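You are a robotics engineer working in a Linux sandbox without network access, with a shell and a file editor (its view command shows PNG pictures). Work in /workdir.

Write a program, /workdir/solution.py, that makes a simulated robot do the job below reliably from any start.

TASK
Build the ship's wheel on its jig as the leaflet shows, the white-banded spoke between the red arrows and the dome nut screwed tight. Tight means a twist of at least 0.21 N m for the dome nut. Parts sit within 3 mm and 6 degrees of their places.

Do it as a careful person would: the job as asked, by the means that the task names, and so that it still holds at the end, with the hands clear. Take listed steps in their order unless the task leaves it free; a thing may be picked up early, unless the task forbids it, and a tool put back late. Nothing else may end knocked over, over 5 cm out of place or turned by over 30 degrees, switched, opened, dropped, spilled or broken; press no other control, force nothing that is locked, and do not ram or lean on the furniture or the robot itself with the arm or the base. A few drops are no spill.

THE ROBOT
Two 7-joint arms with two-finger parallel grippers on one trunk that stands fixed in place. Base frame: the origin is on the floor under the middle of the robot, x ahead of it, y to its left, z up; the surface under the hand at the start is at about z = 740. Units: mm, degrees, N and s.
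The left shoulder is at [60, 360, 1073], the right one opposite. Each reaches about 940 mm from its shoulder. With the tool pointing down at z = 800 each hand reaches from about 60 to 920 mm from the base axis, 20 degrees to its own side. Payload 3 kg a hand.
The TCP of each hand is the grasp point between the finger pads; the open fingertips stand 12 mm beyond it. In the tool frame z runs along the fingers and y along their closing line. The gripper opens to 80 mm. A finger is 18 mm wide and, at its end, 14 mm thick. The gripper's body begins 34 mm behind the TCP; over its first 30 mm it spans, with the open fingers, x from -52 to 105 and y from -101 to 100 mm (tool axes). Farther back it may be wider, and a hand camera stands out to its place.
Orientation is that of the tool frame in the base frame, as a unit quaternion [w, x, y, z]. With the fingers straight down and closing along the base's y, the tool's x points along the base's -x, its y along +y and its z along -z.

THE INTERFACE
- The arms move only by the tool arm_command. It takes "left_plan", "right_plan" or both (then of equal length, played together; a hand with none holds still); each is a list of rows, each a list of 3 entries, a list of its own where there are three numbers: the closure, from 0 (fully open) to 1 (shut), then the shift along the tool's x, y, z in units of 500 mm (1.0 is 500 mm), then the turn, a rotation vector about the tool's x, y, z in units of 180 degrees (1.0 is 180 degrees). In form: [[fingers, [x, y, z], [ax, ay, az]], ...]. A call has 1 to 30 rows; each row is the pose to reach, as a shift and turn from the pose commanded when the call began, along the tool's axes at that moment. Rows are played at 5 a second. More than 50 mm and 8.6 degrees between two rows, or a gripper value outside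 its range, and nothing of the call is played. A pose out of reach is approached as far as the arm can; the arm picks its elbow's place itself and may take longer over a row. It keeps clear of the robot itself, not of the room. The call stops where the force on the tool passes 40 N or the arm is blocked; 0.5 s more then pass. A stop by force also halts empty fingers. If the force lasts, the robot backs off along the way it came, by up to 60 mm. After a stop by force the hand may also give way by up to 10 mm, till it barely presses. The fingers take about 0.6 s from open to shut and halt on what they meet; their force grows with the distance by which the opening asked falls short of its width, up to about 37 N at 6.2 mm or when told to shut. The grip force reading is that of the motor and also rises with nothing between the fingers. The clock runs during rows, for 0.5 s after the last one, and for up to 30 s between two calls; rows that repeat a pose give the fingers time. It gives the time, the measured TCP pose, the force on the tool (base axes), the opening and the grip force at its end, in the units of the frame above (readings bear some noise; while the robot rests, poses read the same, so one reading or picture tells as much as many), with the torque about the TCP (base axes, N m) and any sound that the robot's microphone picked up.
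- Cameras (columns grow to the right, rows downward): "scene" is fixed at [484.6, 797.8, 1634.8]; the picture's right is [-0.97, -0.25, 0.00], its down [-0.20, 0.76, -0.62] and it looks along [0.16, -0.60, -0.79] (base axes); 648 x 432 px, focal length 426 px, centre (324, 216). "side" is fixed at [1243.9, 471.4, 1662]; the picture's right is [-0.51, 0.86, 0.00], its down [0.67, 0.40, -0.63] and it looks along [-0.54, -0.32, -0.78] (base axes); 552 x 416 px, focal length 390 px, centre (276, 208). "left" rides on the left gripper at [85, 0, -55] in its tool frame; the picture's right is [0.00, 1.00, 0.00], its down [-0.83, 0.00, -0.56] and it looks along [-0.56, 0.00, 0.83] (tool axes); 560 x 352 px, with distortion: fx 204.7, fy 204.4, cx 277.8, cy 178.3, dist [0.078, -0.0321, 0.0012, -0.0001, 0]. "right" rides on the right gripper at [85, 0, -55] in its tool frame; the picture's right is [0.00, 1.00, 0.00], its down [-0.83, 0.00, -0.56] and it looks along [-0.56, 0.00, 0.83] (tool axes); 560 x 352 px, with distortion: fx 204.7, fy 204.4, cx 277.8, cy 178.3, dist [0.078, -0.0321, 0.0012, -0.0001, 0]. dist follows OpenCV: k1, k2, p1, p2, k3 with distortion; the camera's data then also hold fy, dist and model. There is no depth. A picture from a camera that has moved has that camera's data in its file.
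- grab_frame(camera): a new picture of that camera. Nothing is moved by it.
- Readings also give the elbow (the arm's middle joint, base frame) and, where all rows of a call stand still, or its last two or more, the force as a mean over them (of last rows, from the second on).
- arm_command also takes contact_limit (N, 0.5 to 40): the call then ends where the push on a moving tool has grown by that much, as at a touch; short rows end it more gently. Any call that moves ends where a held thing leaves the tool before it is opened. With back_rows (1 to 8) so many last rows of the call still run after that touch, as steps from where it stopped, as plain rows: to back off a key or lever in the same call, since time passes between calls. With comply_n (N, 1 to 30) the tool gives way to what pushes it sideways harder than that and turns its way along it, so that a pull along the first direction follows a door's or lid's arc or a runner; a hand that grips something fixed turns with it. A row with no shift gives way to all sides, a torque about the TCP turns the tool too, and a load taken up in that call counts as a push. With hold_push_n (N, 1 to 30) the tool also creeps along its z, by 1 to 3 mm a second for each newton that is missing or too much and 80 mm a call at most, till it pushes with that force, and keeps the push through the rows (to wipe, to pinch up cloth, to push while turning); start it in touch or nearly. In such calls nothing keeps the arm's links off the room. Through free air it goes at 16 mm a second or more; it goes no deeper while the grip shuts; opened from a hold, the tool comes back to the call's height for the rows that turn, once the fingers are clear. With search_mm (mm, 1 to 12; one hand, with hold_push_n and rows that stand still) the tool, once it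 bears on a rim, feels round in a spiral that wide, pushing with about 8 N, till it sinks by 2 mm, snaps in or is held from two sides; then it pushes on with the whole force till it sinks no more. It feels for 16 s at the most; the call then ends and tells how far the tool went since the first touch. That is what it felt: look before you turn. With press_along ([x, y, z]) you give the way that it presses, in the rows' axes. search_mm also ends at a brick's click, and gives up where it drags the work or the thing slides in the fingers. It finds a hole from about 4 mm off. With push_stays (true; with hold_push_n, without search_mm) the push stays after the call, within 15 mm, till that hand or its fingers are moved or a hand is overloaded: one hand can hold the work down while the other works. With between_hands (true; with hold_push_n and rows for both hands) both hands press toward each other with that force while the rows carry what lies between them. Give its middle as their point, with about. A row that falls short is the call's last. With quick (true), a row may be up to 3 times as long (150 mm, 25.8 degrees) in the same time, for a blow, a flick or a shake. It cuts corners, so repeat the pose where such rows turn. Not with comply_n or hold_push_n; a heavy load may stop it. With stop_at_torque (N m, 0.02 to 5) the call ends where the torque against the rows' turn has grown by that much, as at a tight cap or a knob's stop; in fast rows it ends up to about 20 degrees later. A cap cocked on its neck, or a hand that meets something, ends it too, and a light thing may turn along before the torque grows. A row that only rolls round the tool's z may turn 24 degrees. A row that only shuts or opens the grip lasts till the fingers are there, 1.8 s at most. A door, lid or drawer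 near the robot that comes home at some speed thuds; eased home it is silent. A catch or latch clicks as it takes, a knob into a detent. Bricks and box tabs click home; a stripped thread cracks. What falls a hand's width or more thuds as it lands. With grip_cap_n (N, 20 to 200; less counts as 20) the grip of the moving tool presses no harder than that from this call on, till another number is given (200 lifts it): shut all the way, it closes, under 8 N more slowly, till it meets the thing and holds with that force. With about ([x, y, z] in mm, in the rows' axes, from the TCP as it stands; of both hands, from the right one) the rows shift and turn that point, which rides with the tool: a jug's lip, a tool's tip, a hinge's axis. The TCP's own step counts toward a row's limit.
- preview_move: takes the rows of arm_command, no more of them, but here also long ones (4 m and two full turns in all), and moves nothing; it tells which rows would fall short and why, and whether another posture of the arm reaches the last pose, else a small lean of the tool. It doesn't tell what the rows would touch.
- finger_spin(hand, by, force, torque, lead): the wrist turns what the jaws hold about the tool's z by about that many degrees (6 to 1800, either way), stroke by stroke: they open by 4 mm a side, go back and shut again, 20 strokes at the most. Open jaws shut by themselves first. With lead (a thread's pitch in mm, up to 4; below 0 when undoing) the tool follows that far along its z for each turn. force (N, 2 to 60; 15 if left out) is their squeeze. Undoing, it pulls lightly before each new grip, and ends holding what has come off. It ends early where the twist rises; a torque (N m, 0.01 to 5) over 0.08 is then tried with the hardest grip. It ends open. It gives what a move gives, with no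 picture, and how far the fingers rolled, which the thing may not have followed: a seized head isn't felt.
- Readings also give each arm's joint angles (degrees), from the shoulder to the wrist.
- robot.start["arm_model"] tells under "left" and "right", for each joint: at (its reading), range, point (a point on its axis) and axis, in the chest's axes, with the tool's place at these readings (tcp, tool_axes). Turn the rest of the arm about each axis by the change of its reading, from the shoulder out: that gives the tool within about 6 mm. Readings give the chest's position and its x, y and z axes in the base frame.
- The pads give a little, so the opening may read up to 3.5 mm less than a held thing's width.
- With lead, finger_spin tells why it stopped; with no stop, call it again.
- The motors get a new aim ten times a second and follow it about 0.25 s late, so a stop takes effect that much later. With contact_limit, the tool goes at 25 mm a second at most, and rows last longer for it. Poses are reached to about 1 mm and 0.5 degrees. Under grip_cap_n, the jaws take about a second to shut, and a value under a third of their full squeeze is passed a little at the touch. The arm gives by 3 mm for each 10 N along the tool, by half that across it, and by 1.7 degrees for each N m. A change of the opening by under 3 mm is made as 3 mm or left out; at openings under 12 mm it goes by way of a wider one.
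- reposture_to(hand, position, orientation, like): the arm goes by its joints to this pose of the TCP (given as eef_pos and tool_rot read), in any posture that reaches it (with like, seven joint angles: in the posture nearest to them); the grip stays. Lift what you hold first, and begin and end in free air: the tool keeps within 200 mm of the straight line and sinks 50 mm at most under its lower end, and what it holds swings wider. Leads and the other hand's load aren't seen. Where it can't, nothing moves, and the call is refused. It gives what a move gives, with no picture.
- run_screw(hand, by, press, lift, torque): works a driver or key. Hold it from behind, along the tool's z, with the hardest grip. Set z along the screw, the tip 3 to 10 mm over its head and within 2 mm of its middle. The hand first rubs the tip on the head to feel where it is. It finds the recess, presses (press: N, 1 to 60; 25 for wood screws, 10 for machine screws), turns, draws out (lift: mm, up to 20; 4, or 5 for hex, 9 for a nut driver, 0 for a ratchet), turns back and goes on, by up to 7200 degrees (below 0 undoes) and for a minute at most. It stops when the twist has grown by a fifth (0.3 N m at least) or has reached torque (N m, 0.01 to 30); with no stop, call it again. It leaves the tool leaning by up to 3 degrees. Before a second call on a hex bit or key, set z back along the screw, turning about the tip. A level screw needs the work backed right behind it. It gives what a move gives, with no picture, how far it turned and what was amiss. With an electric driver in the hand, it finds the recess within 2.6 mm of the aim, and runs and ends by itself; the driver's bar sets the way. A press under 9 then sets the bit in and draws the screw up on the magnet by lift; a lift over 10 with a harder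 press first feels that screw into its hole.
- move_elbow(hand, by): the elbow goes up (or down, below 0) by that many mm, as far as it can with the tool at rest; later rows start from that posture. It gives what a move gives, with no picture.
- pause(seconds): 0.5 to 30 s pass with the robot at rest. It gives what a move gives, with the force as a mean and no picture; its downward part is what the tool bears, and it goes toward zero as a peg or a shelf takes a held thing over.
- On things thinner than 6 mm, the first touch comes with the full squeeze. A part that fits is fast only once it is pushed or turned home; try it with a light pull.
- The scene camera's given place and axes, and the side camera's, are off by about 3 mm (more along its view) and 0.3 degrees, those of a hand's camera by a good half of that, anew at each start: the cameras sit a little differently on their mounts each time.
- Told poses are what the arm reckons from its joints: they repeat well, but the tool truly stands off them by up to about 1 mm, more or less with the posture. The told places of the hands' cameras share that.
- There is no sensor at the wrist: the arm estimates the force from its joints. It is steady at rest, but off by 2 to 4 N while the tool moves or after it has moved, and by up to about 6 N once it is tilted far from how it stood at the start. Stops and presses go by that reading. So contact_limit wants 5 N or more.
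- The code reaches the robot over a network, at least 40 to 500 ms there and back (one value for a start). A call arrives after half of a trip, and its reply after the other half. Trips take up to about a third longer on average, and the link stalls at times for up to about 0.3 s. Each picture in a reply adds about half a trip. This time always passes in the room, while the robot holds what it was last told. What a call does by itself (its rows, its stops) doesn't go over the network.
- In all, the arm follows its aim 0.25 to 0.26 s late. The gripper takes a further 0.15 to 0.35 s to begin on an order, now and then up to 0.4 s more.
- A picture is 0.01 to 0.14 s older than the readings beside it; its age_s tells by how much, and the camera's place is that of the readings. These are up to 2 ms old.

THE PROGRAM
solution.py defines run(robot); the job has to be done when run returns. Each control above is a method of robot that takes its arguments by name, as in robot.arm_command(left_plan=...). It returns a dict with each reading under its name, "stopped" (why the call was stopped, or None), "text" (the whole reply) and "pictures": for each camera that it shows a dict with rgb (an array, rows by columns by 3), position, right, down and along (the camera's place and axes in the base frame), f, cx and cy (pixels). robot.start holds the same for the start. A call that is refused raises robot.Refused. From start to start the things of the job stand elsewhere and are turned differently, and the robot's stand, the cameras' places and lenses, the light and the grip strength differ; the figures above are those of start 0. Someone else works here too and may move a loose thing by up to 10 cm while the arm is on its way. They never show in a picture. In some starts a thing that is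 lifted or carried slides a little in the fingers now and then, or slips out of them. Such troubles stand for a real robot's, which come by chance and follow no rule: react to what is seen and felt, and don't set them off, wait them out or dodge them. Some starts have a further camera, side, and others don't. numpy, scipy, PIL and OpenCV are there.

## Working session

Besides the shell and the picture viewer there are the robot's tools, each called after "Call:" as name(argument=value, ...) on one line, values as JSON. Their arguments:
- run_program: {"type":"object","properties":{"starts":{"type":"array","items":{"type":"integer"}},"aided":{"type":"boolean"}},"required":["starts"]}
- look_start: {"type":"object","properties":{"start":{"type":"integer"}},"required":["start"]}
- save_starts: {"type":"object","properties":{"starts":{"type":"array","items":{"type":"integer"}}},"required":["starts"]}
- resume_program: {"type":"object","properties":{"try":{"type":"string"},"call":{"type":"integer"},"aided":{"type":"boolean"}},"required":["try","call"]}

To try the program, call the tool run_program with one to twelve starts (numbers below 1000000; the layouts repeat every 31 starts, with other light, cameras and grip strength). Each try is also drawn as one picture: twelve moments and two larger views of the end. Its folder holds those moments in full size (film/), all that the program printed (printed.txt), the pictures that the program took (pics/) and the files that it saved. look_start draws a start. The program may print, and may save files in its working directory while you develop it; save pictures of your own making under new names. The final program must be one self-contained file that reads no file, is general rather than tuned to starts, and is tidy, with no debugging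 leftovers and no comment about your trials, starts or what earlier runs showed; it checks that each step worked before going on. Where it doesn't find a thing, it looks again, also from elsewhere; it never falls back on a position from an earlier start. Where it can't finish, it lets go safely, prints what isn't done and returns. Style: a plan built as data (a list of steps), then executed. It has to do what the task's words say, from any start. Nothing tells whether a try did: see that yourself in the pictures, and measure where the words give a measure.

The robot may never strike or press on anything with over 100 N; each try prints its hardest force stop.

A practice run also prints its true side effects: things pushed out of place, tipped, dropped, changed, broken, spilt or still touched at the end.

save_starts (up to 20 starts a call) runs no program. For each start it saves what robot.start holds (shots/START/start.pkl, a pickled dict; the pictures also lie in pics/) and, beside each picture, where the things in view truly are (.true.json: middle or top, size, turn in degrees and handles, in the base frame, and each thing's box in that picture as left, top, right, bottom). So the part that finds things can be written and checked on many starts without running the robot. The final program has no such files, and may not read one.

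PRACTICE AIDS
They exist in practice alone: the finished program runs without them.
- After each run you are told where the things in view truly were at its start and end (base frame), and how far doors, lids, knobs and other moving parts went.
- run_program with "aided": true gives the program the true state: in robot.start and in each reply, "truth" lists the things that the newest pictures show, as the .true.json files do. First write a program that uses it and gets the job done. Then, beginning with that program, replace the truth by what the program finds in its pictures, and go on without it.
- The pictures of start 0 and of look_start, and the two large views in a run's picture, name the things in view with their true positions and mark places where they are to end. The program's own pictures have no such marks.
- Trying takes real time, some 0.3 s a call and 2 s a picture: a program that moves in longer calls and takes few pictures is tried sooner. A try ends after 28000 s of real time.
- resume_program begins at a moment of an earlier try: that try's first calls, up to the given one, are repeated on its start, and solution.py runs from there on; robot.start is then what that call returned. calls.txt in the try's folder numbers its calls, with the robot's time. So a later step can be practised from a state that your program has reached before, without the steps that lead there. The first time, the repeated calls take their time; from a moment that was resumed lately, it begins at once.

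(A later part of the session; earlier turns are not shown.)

View /workdir/v/end058.png

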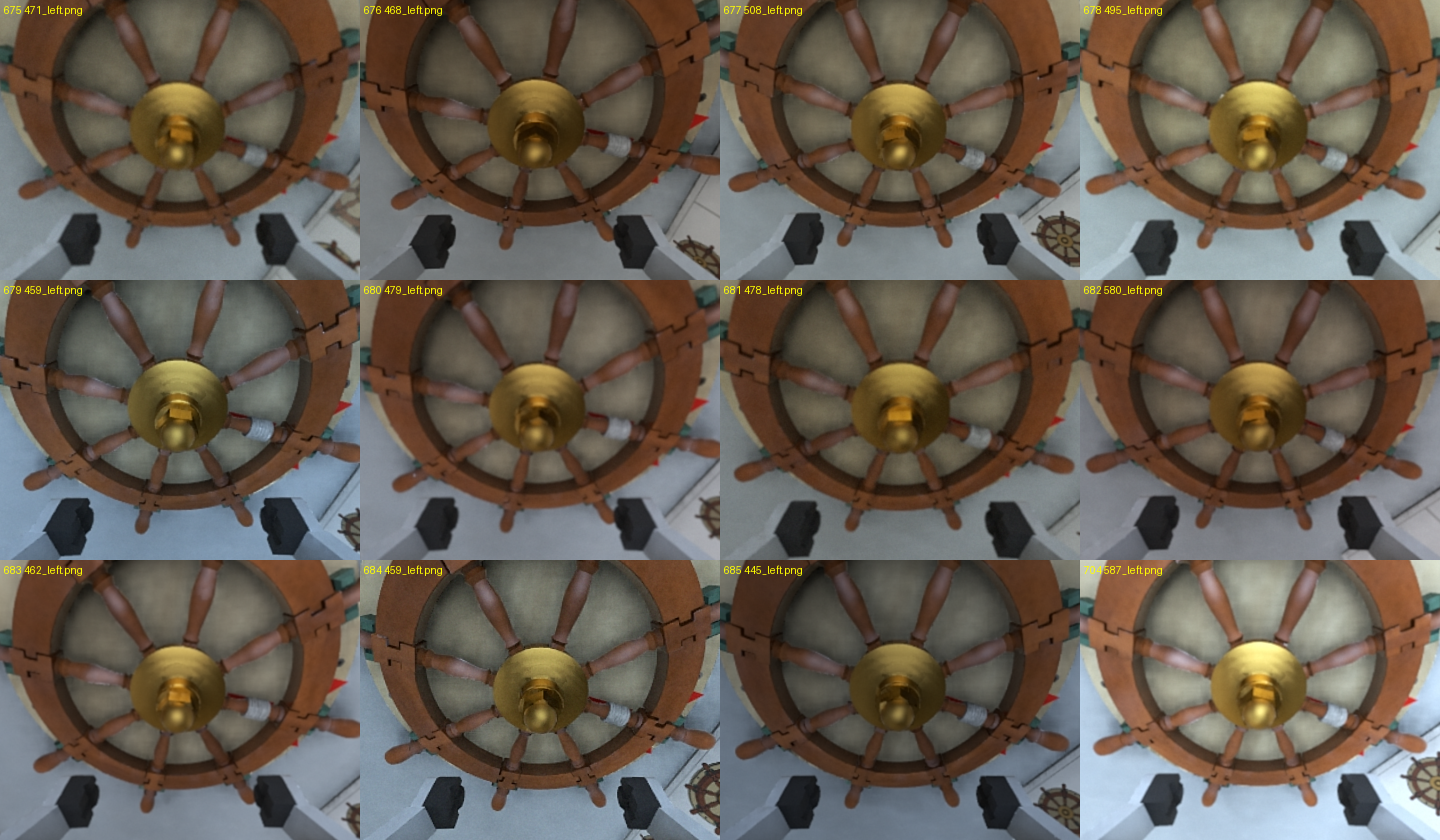

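Call:
run_program(starts=[686,687,688,689,690,691,692,693,694,695,696,697])

```text
start 686: the program ran to its end; ended at 963 s after 441 calls; force stops 0; side effects: none; picture: runs/059_start686/film.png
truly, at the start (base frame, mm): wheel hub middle [842.0, -160.0, 758.0], turned -33.0 degrees; wheel spoke middle [730.0, 414.0, 751.0], turned 90.0 degrees; rim segment middle [504.0, -160.0, 750.0], turned -166.0 degrees; wheel spoke middle [589.0, 420.0, 751.0], turned -92.0 degrees; rim segment middle [505.0, -269.0, 750.0], turned 14.0 degrees; king spoke middle [636.0, 450.0, 751.0], turned 89.0 degrees; rim segment middle [618.0, -158.0, 750.0], turned 168.0 degrees; wheel spoke middle [867.0, 338.0, 751.0], turned 74.0 degrees; rim segment middle [575.0, -322.0, 750.0], turned 177.0 degrees; wheel spoke middle [487.0, 353.0, 751.0], turned -96.0 degrees; rim segment middle [655.0, -293.0, 750.0], turned -53.0 degrees; wheel spoke middle [686.0, 371.0, 751.0], turned -90.0 degrees; rim segment middle [690.0, -417.0, 750.0], turned -142.0 degrees; wheel spoke middle [791.0, 311.0, 751.0], turned -95.0 degrees; rim segment middle [684.0, -161.0, 750.0], turned -13.0 degrees; wheel spoke middle [542.0, 413.0, 751.0], turned 89.0 degrees
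truly, at the end (base frame, mm): wheel hub middle [685.0, 70.0, 770.0], turned 0.0 degrees; wheel spoke middle [685.0, 173.0, 763.0], turned 90.0 degrees; rim segment middle [794.0, 115.0, 762.0], turned 23.0 degrees; wheel spoke middle [581.0, 70.0, 763.0], turned 180.0 degrees; rim segment middle [641.0, 179.0, 762.0], turned 112.0 degrees; king spoke middle [789.0, 70.0, 763.0], turned 0.0 degrees; rim segment middle [731.0, 177.0, 762.0], turned 67.0 degrees; wheel spoke middle [758.0, -3.0, 763.0], turned -45.0 degrees; rim segment middle [577.0, 24.0, 762.0], turned -157.0 degrees; wheel spoke middle [612.0, -4.0, 763.0], turned -135.0 degrees; rim segment middle [730.0, -39.0, 762.0], turned -68.0 degrees; wheel spoke middle [612.0, 143.0, 763.0], turned 135.0 degrees; rim segment middle [641.0, -39.0, 762.0], turned -112.0 degrees; wheel spoke middle [686.0, -34.0, 763.0], turned -90.0 degrees; rim segment middle [793.0, 26.0, 762.0], turned -23.0 degrees; wheel spoke middle [759.0, 143.0, 763.0], turned 45.0 degrees

start 687: the program ran to its end; ended at 1046 s after 424 calls; force stops 0; side effects: none; picture: runs/059_start687/film.png
truly, at the start (base frame, mm): wheel hub middle [613.0, -122.0, 758.0], turned 30.0 degrees; wheel spoke middle [530.0, 464.0, 751.0], turned 90.0 degrees; rim segment middle [291.0, -126.0, 750.0], turned 0.0 degrees; wheel spoke middle [397.0, 422.0, 751.0], turned -92.0 degrees; rim segment middle [303.0, -250.0, 750.0], turned -175.0 degrees; king spoke middle [439.0, 464.0, 751.0], turned 90.0 degrees; rim segment middle [412.0, -104.0, 750.0], turned 152.0 degrees; wheel spoke middle [615.0, 501.0, 751.0], turned 90.0 degrees; rim segment middle [374.0, -218.0, 750.0], turned -9.0 degrees; wheel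 spoke middle [304.0, 462.0, 751.0], turned -90.0 degrees; rim segment middle [402.0, -349.0, 750.0], turned -61.0 degrees; wheel spoke middle [490.0, 456.0, 751.0], turned -90.0 degrees; rim segment middle [461.0, -247.0, 750.0], turned 41.0 degrees; wheel spoke middle [570.0, 424.0, 751.0], turned -88.0 degrees; rim segment middle [514.0, -110.0, 750.0], turned -13.0 degrees; wheel spoke middle [347.0, 468.0, 751.0], turned 92.0 degrees
truly, at the end (base frame, mm): wheel hub middle [485.0, 120.0, 770.0], turned 0.0 degrees; wheel spoke middle [485.0, 224.0, 763.0], turned 90.0 degrees; rim segment middle [440.0, 228.0, 762.0], turned 113.0 degrees; wheel spoke middle [382.0, 120.0, 763.0], turned 180.0 degrees; rim segment middle [377.0, 75.0, 762.0], turned -157.0 degrees; king spoke middle [588.0, 120.0, 763.0], turned 0.0 degrees; rim segment middle [378.0, 164.0, 762.0], turned 157.0 degrees; wheel spoke middle [558.0, 194.0, 763.0], turned 45.0 degrees; rim segment middle [529.0, 12.0, 762.0], turned -68.0 degrees; wheel spoke middle [412.0, 193.0, 763.0], turned 135.0 degrees; rim segment middle [440.0, 12.0, 762.0], turned -113.0 degrees; wheel spoke middle [412.0, 47.0, 763.0], turned -135.0 degrees; rim segment middle [593.0, 164.0, 762.0], turned 21.0 degrees; wheel spoke middle [485.0, 17.0, 763.0], turned -90.0 degrees; rim segment middle [530.0, 229.0, 762.0], turned 68.0 degrees; wheel spoke middle [558.0, 47.0, 763.0], turned -45.0 degrees
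seat the spoke at 315 degrees: the spoke slipped out of the fingers

start 688: the program ran to its end; ended at 998 s after 394 calls; force stops 0; side effects: none; picture: runs/059_start688/film.png
truly, at the start (base frame, mm): wheel hub middle [745.0, -83.0, 758.0], turned -122.0 degrees; wheel spoke middle [630.0, 452.0, 751.0], turned 92.0 degrees; rim segment middle [437.0, -147.0, 750.0], turned 108.0 degrees; wheel spoke middle [492.0, 411.0, 751.0], turned -93.0 degrees; rim segment middle [407.0, -365.0, 750.0], turned -50.0 degrees; king spoke middle [539.0, 464.0, 751.0], turned 90.0 degrees; rim segment middle [725.0, -342.0, 750.0], turned -136.0 degrees; wheel spoke middle [764.0, 469.0, 751.0], turned 99.0 degrees; rim segment middle [396.0, -259.0, 750.0], turned 8.0 degrees; wheel spoke middle [392.0, 432.0, 751.0], turned -94.0 degrees; rim segment middle [583.0, -396.0, 750.0], turned -70.0 degrees; wheel spoke middle [584.0, 431.0, 751.0], turned -90.0 degrees; rim segment middle [487.0, -238.0, 750.0], turned -17.0 degrees; wheel spoke middle [686.0, 403.0, 751.0], turned -89.0 degrees; rim segment middle [608.0, -130.0, 750.0], turned 21.0 degrees; wheel spoke middle [437.0, 460.0, 751.0], turned 91.0 degrees
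truly, at the end (base frame, mm): wheel hub middle [585.0, 120.0, 770.0], turned -90.0 degrees; wheel spoke middle [658.0, 194.0, 763.0], turned 45.0 degrees; rim segment middle [541.0, 228.0, 762.0], turned 112.0 degrees; wheel spoke middle [482.0, 120.0, 763.0], turned -180.0 degrees; rim segment middle [540.0, 13.0, 762.0], turned -113.0 degrees; king spoke middle [688.0, 120.0, 763.0], turned 0.0 degrees; rim segment middle [477.0, 76.0, 762.0], turned -157.0 degrees; wheel spoke middle [585.0, 224.0, 763.0], turned 90.0 degrees; rim segment middle [630.0, 229.0, 762.0], turned 68.0 degrees; wheel spoke middle [511.0, 193.0, 763.0], turned 135.0 degrees; rim segment middle [629.0, 12.0, 762.0], turned -68.0 degrees; wheel spoke middle [512.0, 48.0, 763.0], turned -135.0 degrees; rim segment middle [693.0, 75.0, 762.0], turned -23.0 degrees; wheel spoke middle [585.0, 17.0, 763.0], turned -90.0 degrees; rim segment middle [693.0, 165.0, 762.0], turned 22.0 degrees; wheel spoke middle [658.0, 47.0, 763.0], turned -45.0 degrees

start 689: the program ran to its end; ended at 1158 s after 540 calls; force stops 0; side effects: none; picture: runs/059_start689/film.png
truly, at the start (base frame, mm): wheel hub middle [738.0, -63.0, 758.0], turned 90.0 degrees; wheel spoke middle [628.0, 487.0, 751.0], turned 94.0 degrees; rim segment middle [471.0, -109.0, 750.0], turned 126.0 degrees; wheel spoke middle [493.0, 456.0, 751.0], turned -89.0 degrees; rim segment middle [400.0, -372.0, 750.0], turned 15.0 degrees; king spoke middle [534.0, 467.0, 751.0], turned 89.0 degrees; rim segment middle [426.0, -289.0, 750.0], turned -79.0 degrees; wheel spoke middle [741.0, 452.0, 751.0], turned 81.0 degrees; rim segment middle [572.0, -366.0, 750.0], turned 50.0 degrees; wheel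 spoke middle [389.0, 311.0, 751.0], turned -92.0 degrees; rim segment middle [601.0, -82.0, 750.0], turned -110.0 degrees; wheel spoke middle [582.0, 482.0, 751.0], turned -89.0 degrees; rim segment middle [858.0, -158.0, 750.0], turned 101.0 degrees; wheel spoke middle [686.0, 394.0, 751.0], turned -89.0 degrees; rim segment middle [379.0, 22.0, 750.0], turned -172.0 degrees; wheel spoke middle [442.0, 435.0, 751.0], turned 95.0 degrees
truly, at the end (base frame, mm): wheel hub middle [585.0, 120.0, 770.0], turned 90.0 degrees; wheel spoke middle [512.0, 194.0, 763.0], turned 135.0 degrees; rim segment middle [630.0, 228.0, 762.0], turned 67.0 degrees; wheel spoke middle [482.0, 120.0, 763.0], turned 180.0 degrees; rim segment middle [540.0, 12.0, 762.0], turned -113.0 degrees; king spoke middle [688.0, 120.0, 763.0], turned 0.0 degrees; rim segment middle [693.0, 76.0, 762.0], turned -23.0 degrees; wheel spoke middle [657.0, 193.0, 763.0], turned 45.0 degrees; rim segment middle [629.0, 12.0, 762.0], turned -68.0 degrees; wheel spoke middle [657.0, 47.0, 763.0], turned -45.0 degrees; rim segment middle [693.0, 165.0, 762.0], turned 23.0 degrees; wheel spoke middle [512.0, 47.0, 763.0], turned -135.0 degrees; rim segment middle [476.0, 75.0, 762.0], turned -158.0 degrees; wheel spoke middle [584.0, 16.0, 763.0], turned -90.0 degrees; rim segment middle [540.0, 228.0, 762.0], turned 113.0 degrees; wheel spoke middle [584.0, 224.0, 763.0], turned 90.0 degrees
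seat the spoke at 180 degrees: the spoke is no longer where it was
seat the spoke at 270 degrees: the spoke slipped out of the fingers
seat the spoke at 135 degrees: the spoke slipped out of the fingers
seat the segment at 292.5 degrees: the segment slipped out of the fingers

start 690: the program ran to its end; ended at 953 s after 434 calls; force stops 0; side effects: none; picture: runs/059_start690/film.png
truly, at the start (base frame, mm): wheel hub middle [729.0, -98.0, 758.0], turned 33.0 degrees; wheel spoke middle [631.0, 463.0, 751.0], turned 87.0 degrees; rim segment middle [388.0, -160.0, 750.0], turned 3.0 degrees; wheel spoke middle [491.0, 367.0, 751.0], turned -88.0 degrees; rim segment middle [407.0, -361.0, 750.0], turned -1.0 degrees; king spoke middle [539.0, 414.0, 751.0], turned 90.0 degrees; rim segment middle [463.0, -169.0, 750.0], turned 176.0 degrees; wheel spoke middle [744.0, 397.0, 751.0], turned 95.0 degrees; rim segment middle [473.0, -302.0, 750.0], turned 6.0 degrees; wheel spoke middle [383.0, 313.0, 751.0], turned 81.0 degrees; rim segment middle [529.0, -173.0, 750.0], turned 15.0 degrees; wheel spoke middle [584.0, 385.0, 751.0], turned -90.0 degrees; rim segment middle [505.0, -410.0, 750.0], turned 31.0 degrees; wheel spoke middle [681.0, 385.0, 751.0], turned -88.0 degrees; rim segment middle [624.0, -176.0, 750.0], turned 158.0 degrees; wheel spoke middle [448.0, 414.0, 751.0], turned 90.0 degrees
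truly, at the end (base frame, mm): wheel hub middle [585.0, 70.0, 770.0], turned 90.0 degrees; wheel spoke middle [659.0, 143.0, 763.0], turned 45.0 degrees; rim segment middle [693.0, 115.0, 762.0], turned 22.0 degrees; wheel spoke middle [585.0, -34.0, 763.0], turned -90.0 degrees; rim segment middle [630.0, 178.0, 762.0], turned 67.0 degrees; king spoke middle [688.0, 70.0, 763.0], turned 0.0 degrees; rim segment middle [477.0, 24.0, 762.0], turned -157.0 degrees; wheel spoke middle [512.0, 143.0, 763.0], turned 135.0 degrees; rim segment middle [692.0, 25.0, 762.0], turned -23.0 degrees; wheel spoke middle [585.0, 174.0, 763.0], turned 90.0 degrees; rim segment middle [630.0, -38.0, 762.0], turned -67.0 degrees; wheel spoke middle [481.0, 70.0, 763.0], turned -180.0 degrees; rim segment middle [476.0, 114.0, 762.0], turned 158.0 degrees; wheel spoke middle [512.0, -4.0, 763.0], turned -135.0 degrees; rim segment middle [541.0, 178.0, 762.0], turned 112.0 degrees; wheel spoke middle [657.0, -3.0, 763.0], turned -45.0 degrees

start 691: the program ran to its end; ended at 934 s after 410 calls; force stops 0; side effects: none; picture: runs/059_start691/film.png
truly, at the start (base frame, mm): wheel hub middle [676.0, -97.0, 758.0], turned 0.0 degrees; wheel spoke middle [626.0, 447.0, 751.0], turned 90.0 degrees; rim segment middle [382.0, -57.0, 750.0], turned -64.0 degrees; wheel spoke middle [493.0, 436.0, 751.0], turned -90.0 degrees; rim segment middle [398.0, -323.0, 750.0], turned 36.0 degrees; king spoke middle [534.0, 491.0, 751.0], turned 88.0 degrees; rim segment middle [450.0, -154.0, 750.0], turned 38.0 degrees; wheel spoke middle [800.0, 408.0, 751.0], turned 97.0 degrees; rim segment middle [471.0, -273.0, 750.0], turned 0.0 degrees; wheel spoke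 middle [386.0, 467.0, 751.0], turned -88.0 degrees; rim segment middle [521.0, -133.0, 750.0], turned 1.0 degrees; wheel spoke middle [579.0, 458.0, 751.0], turned -92.0 degrees; rim segment middle [501.0, -372.0, 750.0], turned -72.0 degrees; wheel spoke middle [677.0, 427.0, 751.0], turned -85.0 degrees; rim segment middle [588.0, -164.0, 750.0], turned -15.0 degrees; wheel spoke middle [432.0, 462.0, 751.0], turned 92.0 degrees
truly, at the end (base frame, mm): wheel hub middle [585.0, 120.0, 770.0], turned 0.0 degrees; wheel spoke middle [658.0, 193.0, 763.0], turned 45.0 degrees; rim segment middle [477.0, 165.0, 762.0], turned 158.0 degrees; wheel spoke middle [512.0, 46.0, 763.0], turned -135.0 degrees; rim segment middle [477.0, 75.0, 762.0], turned -158.0 degrees; king spoke middle [689.0, 120.0, 763.0], turned 0.0 degrees; rim segment middle [540.0, 228.0, 762.0], turned 113.0 degrees; wheel spoke middle [584.0, 224.0, 763.0], turned 90.0 degrees; rim segment middle [693.0, 74.0, 762.0], turned -23.0 degrees; wheel spoke middle [512.0, 194.0, 763.0], turned 135.0 degrees; rim segment middle [629.0, 229.0, 762.0], turned 68.0 degrees; wheel spoke middle [482.0, 119.0, 763.0], turned 180.0 degrees; rim segment middle [630.0, 11.0, 762.0], turned -67.0 degrees; wheel spoke middle [585.0, 16.0, 763.0], turned -90.0 degrees; rim segment middle [693.0, 166.0, 762.0], turned 23.0 degrees; wheel spoke middle [658.0, 46.0, 763.0], turned -45.0 degrees
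seat the hub: the hub is no longer where it was

start 692: the program ran to its end; ended at 1107 s after 434 calls; force stops 0; side effects: none; picture: runs/059_start692/film.png
truly, at the start (base frame, mm): wheel hub middle [667.0, -137.0, 758.0], turned -90.0 degrees; wheel spoke middle [629.0, 473.0, 751.0], turned 94.0 degrees; rim segment middle [404.0, -122.0, 750.0], turned 7.0 degrees; wheel spoke middle [491.0, 403.0, 751.0], turned -87.0 degrees; rim segment middle [399.0, -274.0, 750.0], turned -2.0 degrees; king spoke middle [537.0, 441.0, 751.0], turned 87.0 degrees; rim segment middle [475.0, -122.0, 750.0], turned 11.0 degrees; wheel spoke middle [718.0, 357.0, 751.0], turned 87.0 degrees; rim segment middle [580.0, -386.0, 750.0], turned -167.0 degrees; wheel spoke middle [400.0, 400.0, 751.0], turned -83.0 degrees; rim segment middle [542.0, -154.0, 750.0], turned -3.0 degrees; wheel spoke middle [584.0, 435.0, 751.0], turned -90.0 degrees; rim segment middle [631.0, -273.0, 750.0], turned -36.0 degrees; wheel spoke middle [675.0, 435.0, 751.0], turned -90.0 degrees; rim segment middle [592.0, -135.0, 750.0], turned 3.0 degrees; wheel spoke middle [448.0, 464.0, 751.0], turned 90.0 degrees
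truly, at the end (base frame, mm): wheel hub middle [585.0, 120.0, 770.0], turned -90.0 degrees; wheel spoke middle [584.0, 223.0, 763.0], turned 90.0 degrees; rim segment middle [476.0, 164.0, 762.0], turned 158.0 degrees; wheel spoke middle [512.0, 47.0, 763.0], turned -135.0 degrees; rim segment middle [629.0, 11.0, 762.0], turned -69.0 degrees; king spoke middle [687.0, 120.0, 763.0], turned 0.0 degrees; rim segment middle [629.0, 227.0, 762.0], turned 68.0 degrees; wheel spoke middle [658.0, 46.0, 763.0], turned -45.0 degrees; rim segment middle [477.0, 75.0, 762.0], turned -158.0 degrees; wheel spoke middle [584.0, 17.0, 763.0], turned -90.0 degrees; rim segment middle [692.0, 165.0, 762.0], turned 22.0 degrees; wheel spoke middle [481.0, 119.0, 763.0], turned 180.0 degrees; rim segment middle [692.0, 74.0, 762.0], turned -22.0 degrees; wheel spoke middle [512.0, 192.0, 763.0], turned 135.0 degrees; rim segment middle [539.0, 227.0, 762.0], turned 113.0 degrees; wheel spoke middle [657.0, 193.0, 763.0], turned 45.0 degrees
seat the hub: the hub is no longer where it was

start 693: the program ran to its end; ended at 925 s after 419 calls; force stops 0; side effects: none; picture: runs/059_start693/film.png
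truly, at the start (base frame, mm): wheel hub middle [813.0, -140.0, 758.0], turned 42.0 degrees; wheel spoke middle [731.0, 404.0, 751.0], turned 92.0 degrees; rim segment middle [498.0, -24.0, 750.0], turned 20.0 degrees; wheel spoke middle [593.0, 436.0, 751.0], turned -90.0 degrees; rim segment middle [506.0, -318.0, 750.0], turned -176.0 degrees; king spoke middle [638.0, 408.0, 751.0], turned 95.0 degrees; rim segment middle [539.0, -135.0, 750.0], turned -2.0 degrees; wheel spoke middle [884.0, 490.0, 751.0], turned 89.0 degrees; rim segment middle [572.0, -250.0, 750.0], turned 8.0 degrees; wheel spoke middle [488.0, 468.0, 751.0], turned -91.0 degrees; rim segment middle [601.0, -135.0, 750.0], turned -8.0 degrees; wheel spoke middle [684.0, 436.0, 751.0], turned -90.0 degrees; rim segment middle [627.0, -266.0, 750.0], turned -1.0 degrees; wheel spoke middle [812.0, 469.0, 751.0], turned -109.0 degrees; rim segment middle [715.0, -124.0, 750.0], turned -8.0 degrees; wheel spoke middle [535.0, 466.0, 751.0], turned 91.0 degrees
truly, at the end (base frame, mm): wheel hub middle [685.0, 120.0, 770.0], turned 90.0 degrees; wheel spoke middle [685.0, 223.0, 763.0], turned 90.0 degrees; rim segment middle [730.0, 228.0, 762.0], turned 68.0 degrees; wheel spoke middle [758.0, 48.0, 763.0], turned -45.0 degrees; rim segment middle [577.0, 74.0, 762.0], turned -157.0 degrees; king spoke middle [788.0, 121.0, 763.0], turned 0.0 degrees; rim segment middle [793.0, 165.0, 762.0], turned 23.0 degrees; wheel spoke middle [612.0, 193.0, 763.0], turned 135.0 degrees; rim segment middle [577.0, 164.0, 762.0], turned 158.0 degrees; wheel spoke middle [611.0, 47.0, 763.0], turned -135.0 degrees; rim segment middle [793.0, 76.0, 762.0], turned -23.0 degrees; wheel spoke middle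 [685.0, 17.0, 763.0], turned -90.0 degrees; rim segment middle [641.0, 228.0, 762.0], turned 112.0 degrees; wheel spoke middle [581.0, 120.0, 763.0], turned -180.0 degrees; rim segment middle [640.0, 12.0, 762.0], turned -113.0 degrees; wheel spoke middle [758.0, 193.0, 763.0], turned 45.0 degrees

start 694: the program ran to its end; ended at 1054 s after 440 calls; force stops 0; side effects: none; picture: runs/059_start694/film.png
truly, at the start (base frame, mm): wheel hub middle [704.0, -162.0, 758.0], turned -164.0 degrees; wheel spoke middle [677.0, 484.0, 751.0], turned 94.0 degrees; rim segment middle [426.0, -238.0, 750.0], turned 52.0 degrees; wheel spoke middle [547.0, 468.0, 751.0], turned -90.0 degrees; rim segment middle [603.0, -288.0, 750.0], turned 156.0 degrees; king spoke middle [590.0, 482.0, 751.0], turned 93.0 degrees; rim segment middle [519.0, -121.0, 750.0], turned 2.0 degrees; wheel spoke middle [801.0, 446.0, 751.0], turned 110.0 degrees; rim segment middle [538.0, -252.0, 750.0], turned -4.0 degrees; wheel spoke middle [440.0, 422.0, 751.0], turned -97.0 degrees; rim segment middle [600.0, -148.0, 750.0], turned 14.0 degrees; wheel spoke middle [634.0, 435.0, 751.0], turned -90.0 degrees; rim segment middle [508.0, -348.0, 750.0], turned -48.0 degrees; wheel spoke middle [725.0, 435.0, 751.0], turned -93.0 degrees; rim segment middle [825.0, -115.0, 750.0], turned 30.0 degrees; wheel spoke middle [503.0, 469.0, 751.0], turned 91.0 degrees
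truly, at the end (base frame, mm): wheel hub middle [635.0, 120.0, 770.0], turned -180.0 degrees; wheel spoke middle [708.0, 193.0, 763.0], turned 45.0 degrees; rim segment middle [743.0, 75.0, 762.0], turned -22.0 degrees; wheel spoke middle [562.0, 47.0, 763.0], turned -135.0 degrees; rim segment middle [526.0, 163.0, 762.0], turned 157.0 degrees; king spoke middle [739.0, 120.0, 763.0], turned 0.0 degrees; rim segment middle [744.0, 166.0, 762.0], turned 23.0 degrees; wheel spoke middle [635.0, 223.0, 763.0], turned 90.0 degrees; rim segment middle [680.0, 12.0, 762.0], turned -68.0 degrees; wheel spoke middle [562.0, 192.0, 763.0], turned 135.0 degrees; rim segment middle [679.0, 228.0, 762.0], turned 68.0 degrees; wheel spoke middle [635.0, 16.0, 763.0], turned -90.0 degrees; rim segment middle [590.0, 12.0, 762.0], turned -113.0 degrees; wheel spoke middle [531.0, 119.0, 763.0], turned 180.0 degrees; rim segment middle [590.0, 228.0, 762.0], turned 113.0 degrees; wheel spoke middle [708.0, 46.0, 763.0], turned -45.0 degrees
seat the spoke at 90 degrees: the spoke slipped out of the fingers
seat the spoke at 270 degrees: the spoke slipped out of the fingers
seat the spoke at 45 degrees: the spoke is no longer where it was

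start 695: the program ran to its end; ended at 1153 s after 539 calls; force stops 1, the hardest at 40 N; side effects: none; picture: runs/059_start695/film.png
truly, at the start (base frame, mm): wheel hub middle [631.0, -90.0, 758.0], turned -5.0 degrees; wheel spoke middle [529.0, 488.0, 751.0], turned 91.0 degrees; rim segment middle [320.0, -152.0, 750.0], turned 4.0 degrees; wheel spoke middle [387.0, 411.0, 751.0], turned -89.0 degrees; rim segment middle [414.0, -392.0, 750.0], turned 139.0 degrees; king spoke middle [436.0, 508.0, 751.0], turned 93.0 degrees; rim segment middle [384.0, -123.0, 750.0], turned -13.0 degrees; wheel spoke middle [641.0, 353.0, 751.0], turned 88.0 degrees; rim segment middle [538.0, -299.0, 750.0], turned -27.0 degrees; wheel spoke middle [284.0, 482.0, 751.0], turned -91.0 degrees; rim segment middle [574.0, -191.0, 750.0], turned 103.0 degrees; wheel spoke middle [487.0, 461.0, 751.0], turned -91.0 degrees; rim segment middle [413.0, -246.0, 750.0], turned -5.0 degrees; wheel spoke middle [589.0, 367.0, 751.0], turned -86.0 degrees; rim segment middle [482.0, -109.0, 750.0], turned -1.0 degrees; wheel spoke middle [336.0, 505.0, 751.0], turned 82.0 degrees
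truly, at the end (base frame, mm): wheel hub middle [485.0, 120.0, 770.0], turned 0.0 degrees; wheel spoke middle [558.0, 193.0, 763.0], turned 45.0 degrees; rim segment middle [440.0, 228.0, 762.0], turned 113.0 degrees; wheel spoke middle [382.0, 120.0, 763.0], turned -180.0 degrees; rim segment middle [377.0, 75.0, 762.0], turned -157.0 degrees; king spoke middle [588.0, 120.0, 763.0], turned 0.0 degrees; rim segment middle [530.0, 228.0, 762.0], turned 68.0 degrees; wheel spoke middle [485.0, 224.0, 763.0], turned 90.0 degrees; rim segment middle [592.0, 75.0, 762.0], turned -23.0 degrees; wheel spoke middle [411.0, 193.0, 763.0], turned 135.0 degrees; rim segment middle [377.0, 164.0, 762.0], turned 158.0 degrees; wheel spoke middle [412.0, 47.0, 763.0], turned -135.0 degrees; rim segment middle [530.0, 12.0, 762.0], turned -67.0 degrees; wheel spoke middle [485.0, 17.0, 763.0], turned -90.0 degrees; rim segment middle [594.0, 165.0, 762.0], turned 22.0 degrees; wheel spoke middle [558.0, 47.0, 763.0], turned -45.0 degrees
seat the white-banded spoke at 0 degrees: the white-banded spoke is no longer where it was
seat the segment at 247.5 degrees: the segment does not go in

start 696: the program ran to its end; ended at 882 s after 406 calls; force stops 0; side effects: none; picture: runs/059_start696/film.png
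truly, at the start (base frame, mm): wheel hub middle [832.0, -135.0, 758.0], turned 176.0 degrees; wheel spoke middle [733.0, 392.0, 751.0], turned 88.0 degrees; rim segment middle [507.0, -235.0, 750.0], turned 23.0 degrees; wheel spoke middle [588.0, 378.0, 751.0], turned -90.0 degrees; rim segment middle [509.0, -334.0, 750.0], turned 127.0 degrees; king spoke middle [641.0, 421.0, 751.0], turned 86.0 degrees; rim segment middle [686.0, -212.0, 750.0], turned -13.0 degrees; wheel spoke middle [867.0, 375.0, 751.0], turned 57.0 degrees; rim segment middle [572.0, -417.0, 750.0], turned 79.0 degrees; wheel spoke middle [485.0, 381.0, 751.0], turned -88.0 degrees; rim segment middle [621.0, -159.0, 750.0], turned -9.0 degrees; wheel spoke middle [693.0, 387.0, 751.0], turned -90.0 degrees; rim segment middle [645.0, -313.0, 750.0], turned 3.0 degrees; wheel spoke middle [775.0, 386.0, 751.0], turned -90.0 degrees; rim segment middle [776.0, -258.0, 750.0], turned 61.0 degrees; wheel spoke middle [541.0, 350.0, 751.0], turned 96.0 degrees
truly, at the end (base frame, mm): wheel hub middle [685.0, 70.0, 770.0], turned 180.0 degrees; wheel spoke middle [758.0, 143.0, 763.0], turned 45.0 degrees; rim segment middle [793.0, 25.0, 762.0], turned -22.0 degrees; wheel spoke middle [611.0, -3.0, 763.0], turned -135.0 degrees; rim segment middle [576.0, 25.0, 762.0], turned -157.0 degrees; king spoke middle [788.0, 70.0, 763.0], turned 0.0 degrees; rim segment middle [792.0, 114.0, 762.0], turned 22.0 degrees; wheel spoke middle [758.0, -3.0, 763.0], turned -45.0 degrees; rim segment middle [577.0, 114.0, 762.0], turned 158.0 degrees; wheel spoke middle [684.0, -33.0, 763.0], turned -90.0 degrees; rim segment middle [729.0, 179.0, 762.0], turned 67.0 degrees; wheel spoke middle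 [612.0, 144.0, 763.0], turned 135.0 degrees; rim segment middle [729.0, -38.0, 762.0], turned -68.0 degrees; wheel spoke middle [582.0, 70.0, 763.0], turned -180.0 degrees; rim segment middle [641.0, 179.0, 762.0], turned 112.0 degrees; wheel spoke middle [685.0, 174.0, 763.0], turned 90.0 degrees
seat the spoke at 180 degrees: the spoke is no longer where it was

start 697: the program ran to its end; ended at 1050 s after 416 calls; force stops 0; side effects: none; picture: runs/059_start697/film.png
truly, at the start (base frame, mm): wheel hub middle [796.0, -208.0, 758.0], turned -104.0 degrees; wheel spoke middle [780.0, 364.0, 751.0], turned 90.0 degrees; rim segment middle [553.0, -166.0, 750.0], turned 2.0 degrees; wheel spoke middle [643.0, 357.0, 751.0], turned -89.0 degrees; rim segment middle [608.0, -348.0, 750.0], turned -39.0 degrees; king spoke middle [685.0, 346.0, 751.0], turned 89.0 degrees; rim segment middle [624.0, -224.0, 750.0], turned -3.0 degrees; wheel spoke middle [897.0, 320.0, 751.0], turned 104.0 degrees; rim segment middle [588.0, -451.0, 750.0], turned 63.0 degrees; wheel spoke middle [545.0, 347.0, 751.0], turned -86.0 degrees; rim segment middle [706.0, -246.0, 750.0], turned 9.0 degrees; wheel spoke middle [729.0, 310.0, 751.0], turned -93.0 degrees; rim segment middle [731.0, -444.0, 750.0], turned 105.0 degrees; wheel spoke middle [824.0, 293.0, 751.0], turned 91.0 degrees; rim segment middle [918.0, -301.0, 750.0], turned -91.0 degrees; wheel spoke middle [597.0, 352.0, 751.0], turned 91.0 degrees
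truly, at the end (base frame, mm): wheel hub middle [735.0, 20.0, 770.0], turned -90.0 degrees; wheel spoke middle [808.0, 94.0, 763.0], turned 45.0 degrees; rim segment middle [780.0, 129.0, 762.0], turned 68.0 degrees; wheel spoke middle [631.0, 19.0, 763.0], turned 180.0 degrees; rim segment middle [779.0, -88.0, 762.0], turned -67.0 degrees; king spoke middle [839.0, 21.0, 763.0], turned 0.0 degrees; rim segment middle [843.0, 66.0, 762.0], turned 23.0 degrees; wheel spoke middle [808.0, -53.0, 763.0], turned -45.0 degrees; rim segment middle [627.0, 64.0, 762.0], turned 158.0 degrees; wheel spoke middle [735.0, -83.0, 763.0], turned -90.0 degrees; rim segment middle [689.0, -88.0, 762.0], turned -112.0 degrees; wheel spoke middle [661.0, -53.0, 763.0], turned -135.0 degrees; rim segment middle [626.0, -26.0, 762.0], turned -158.0 degrees; wheel spoke middle [662.0, 93.0, 763.0], turned 135.0 degrees; rim segment middle [843.0, -24.0, 762.0], turned -23.0 degrees; wheel spoke middle [735.0, 123.0, 763.0], turned 90.0 degrees
```

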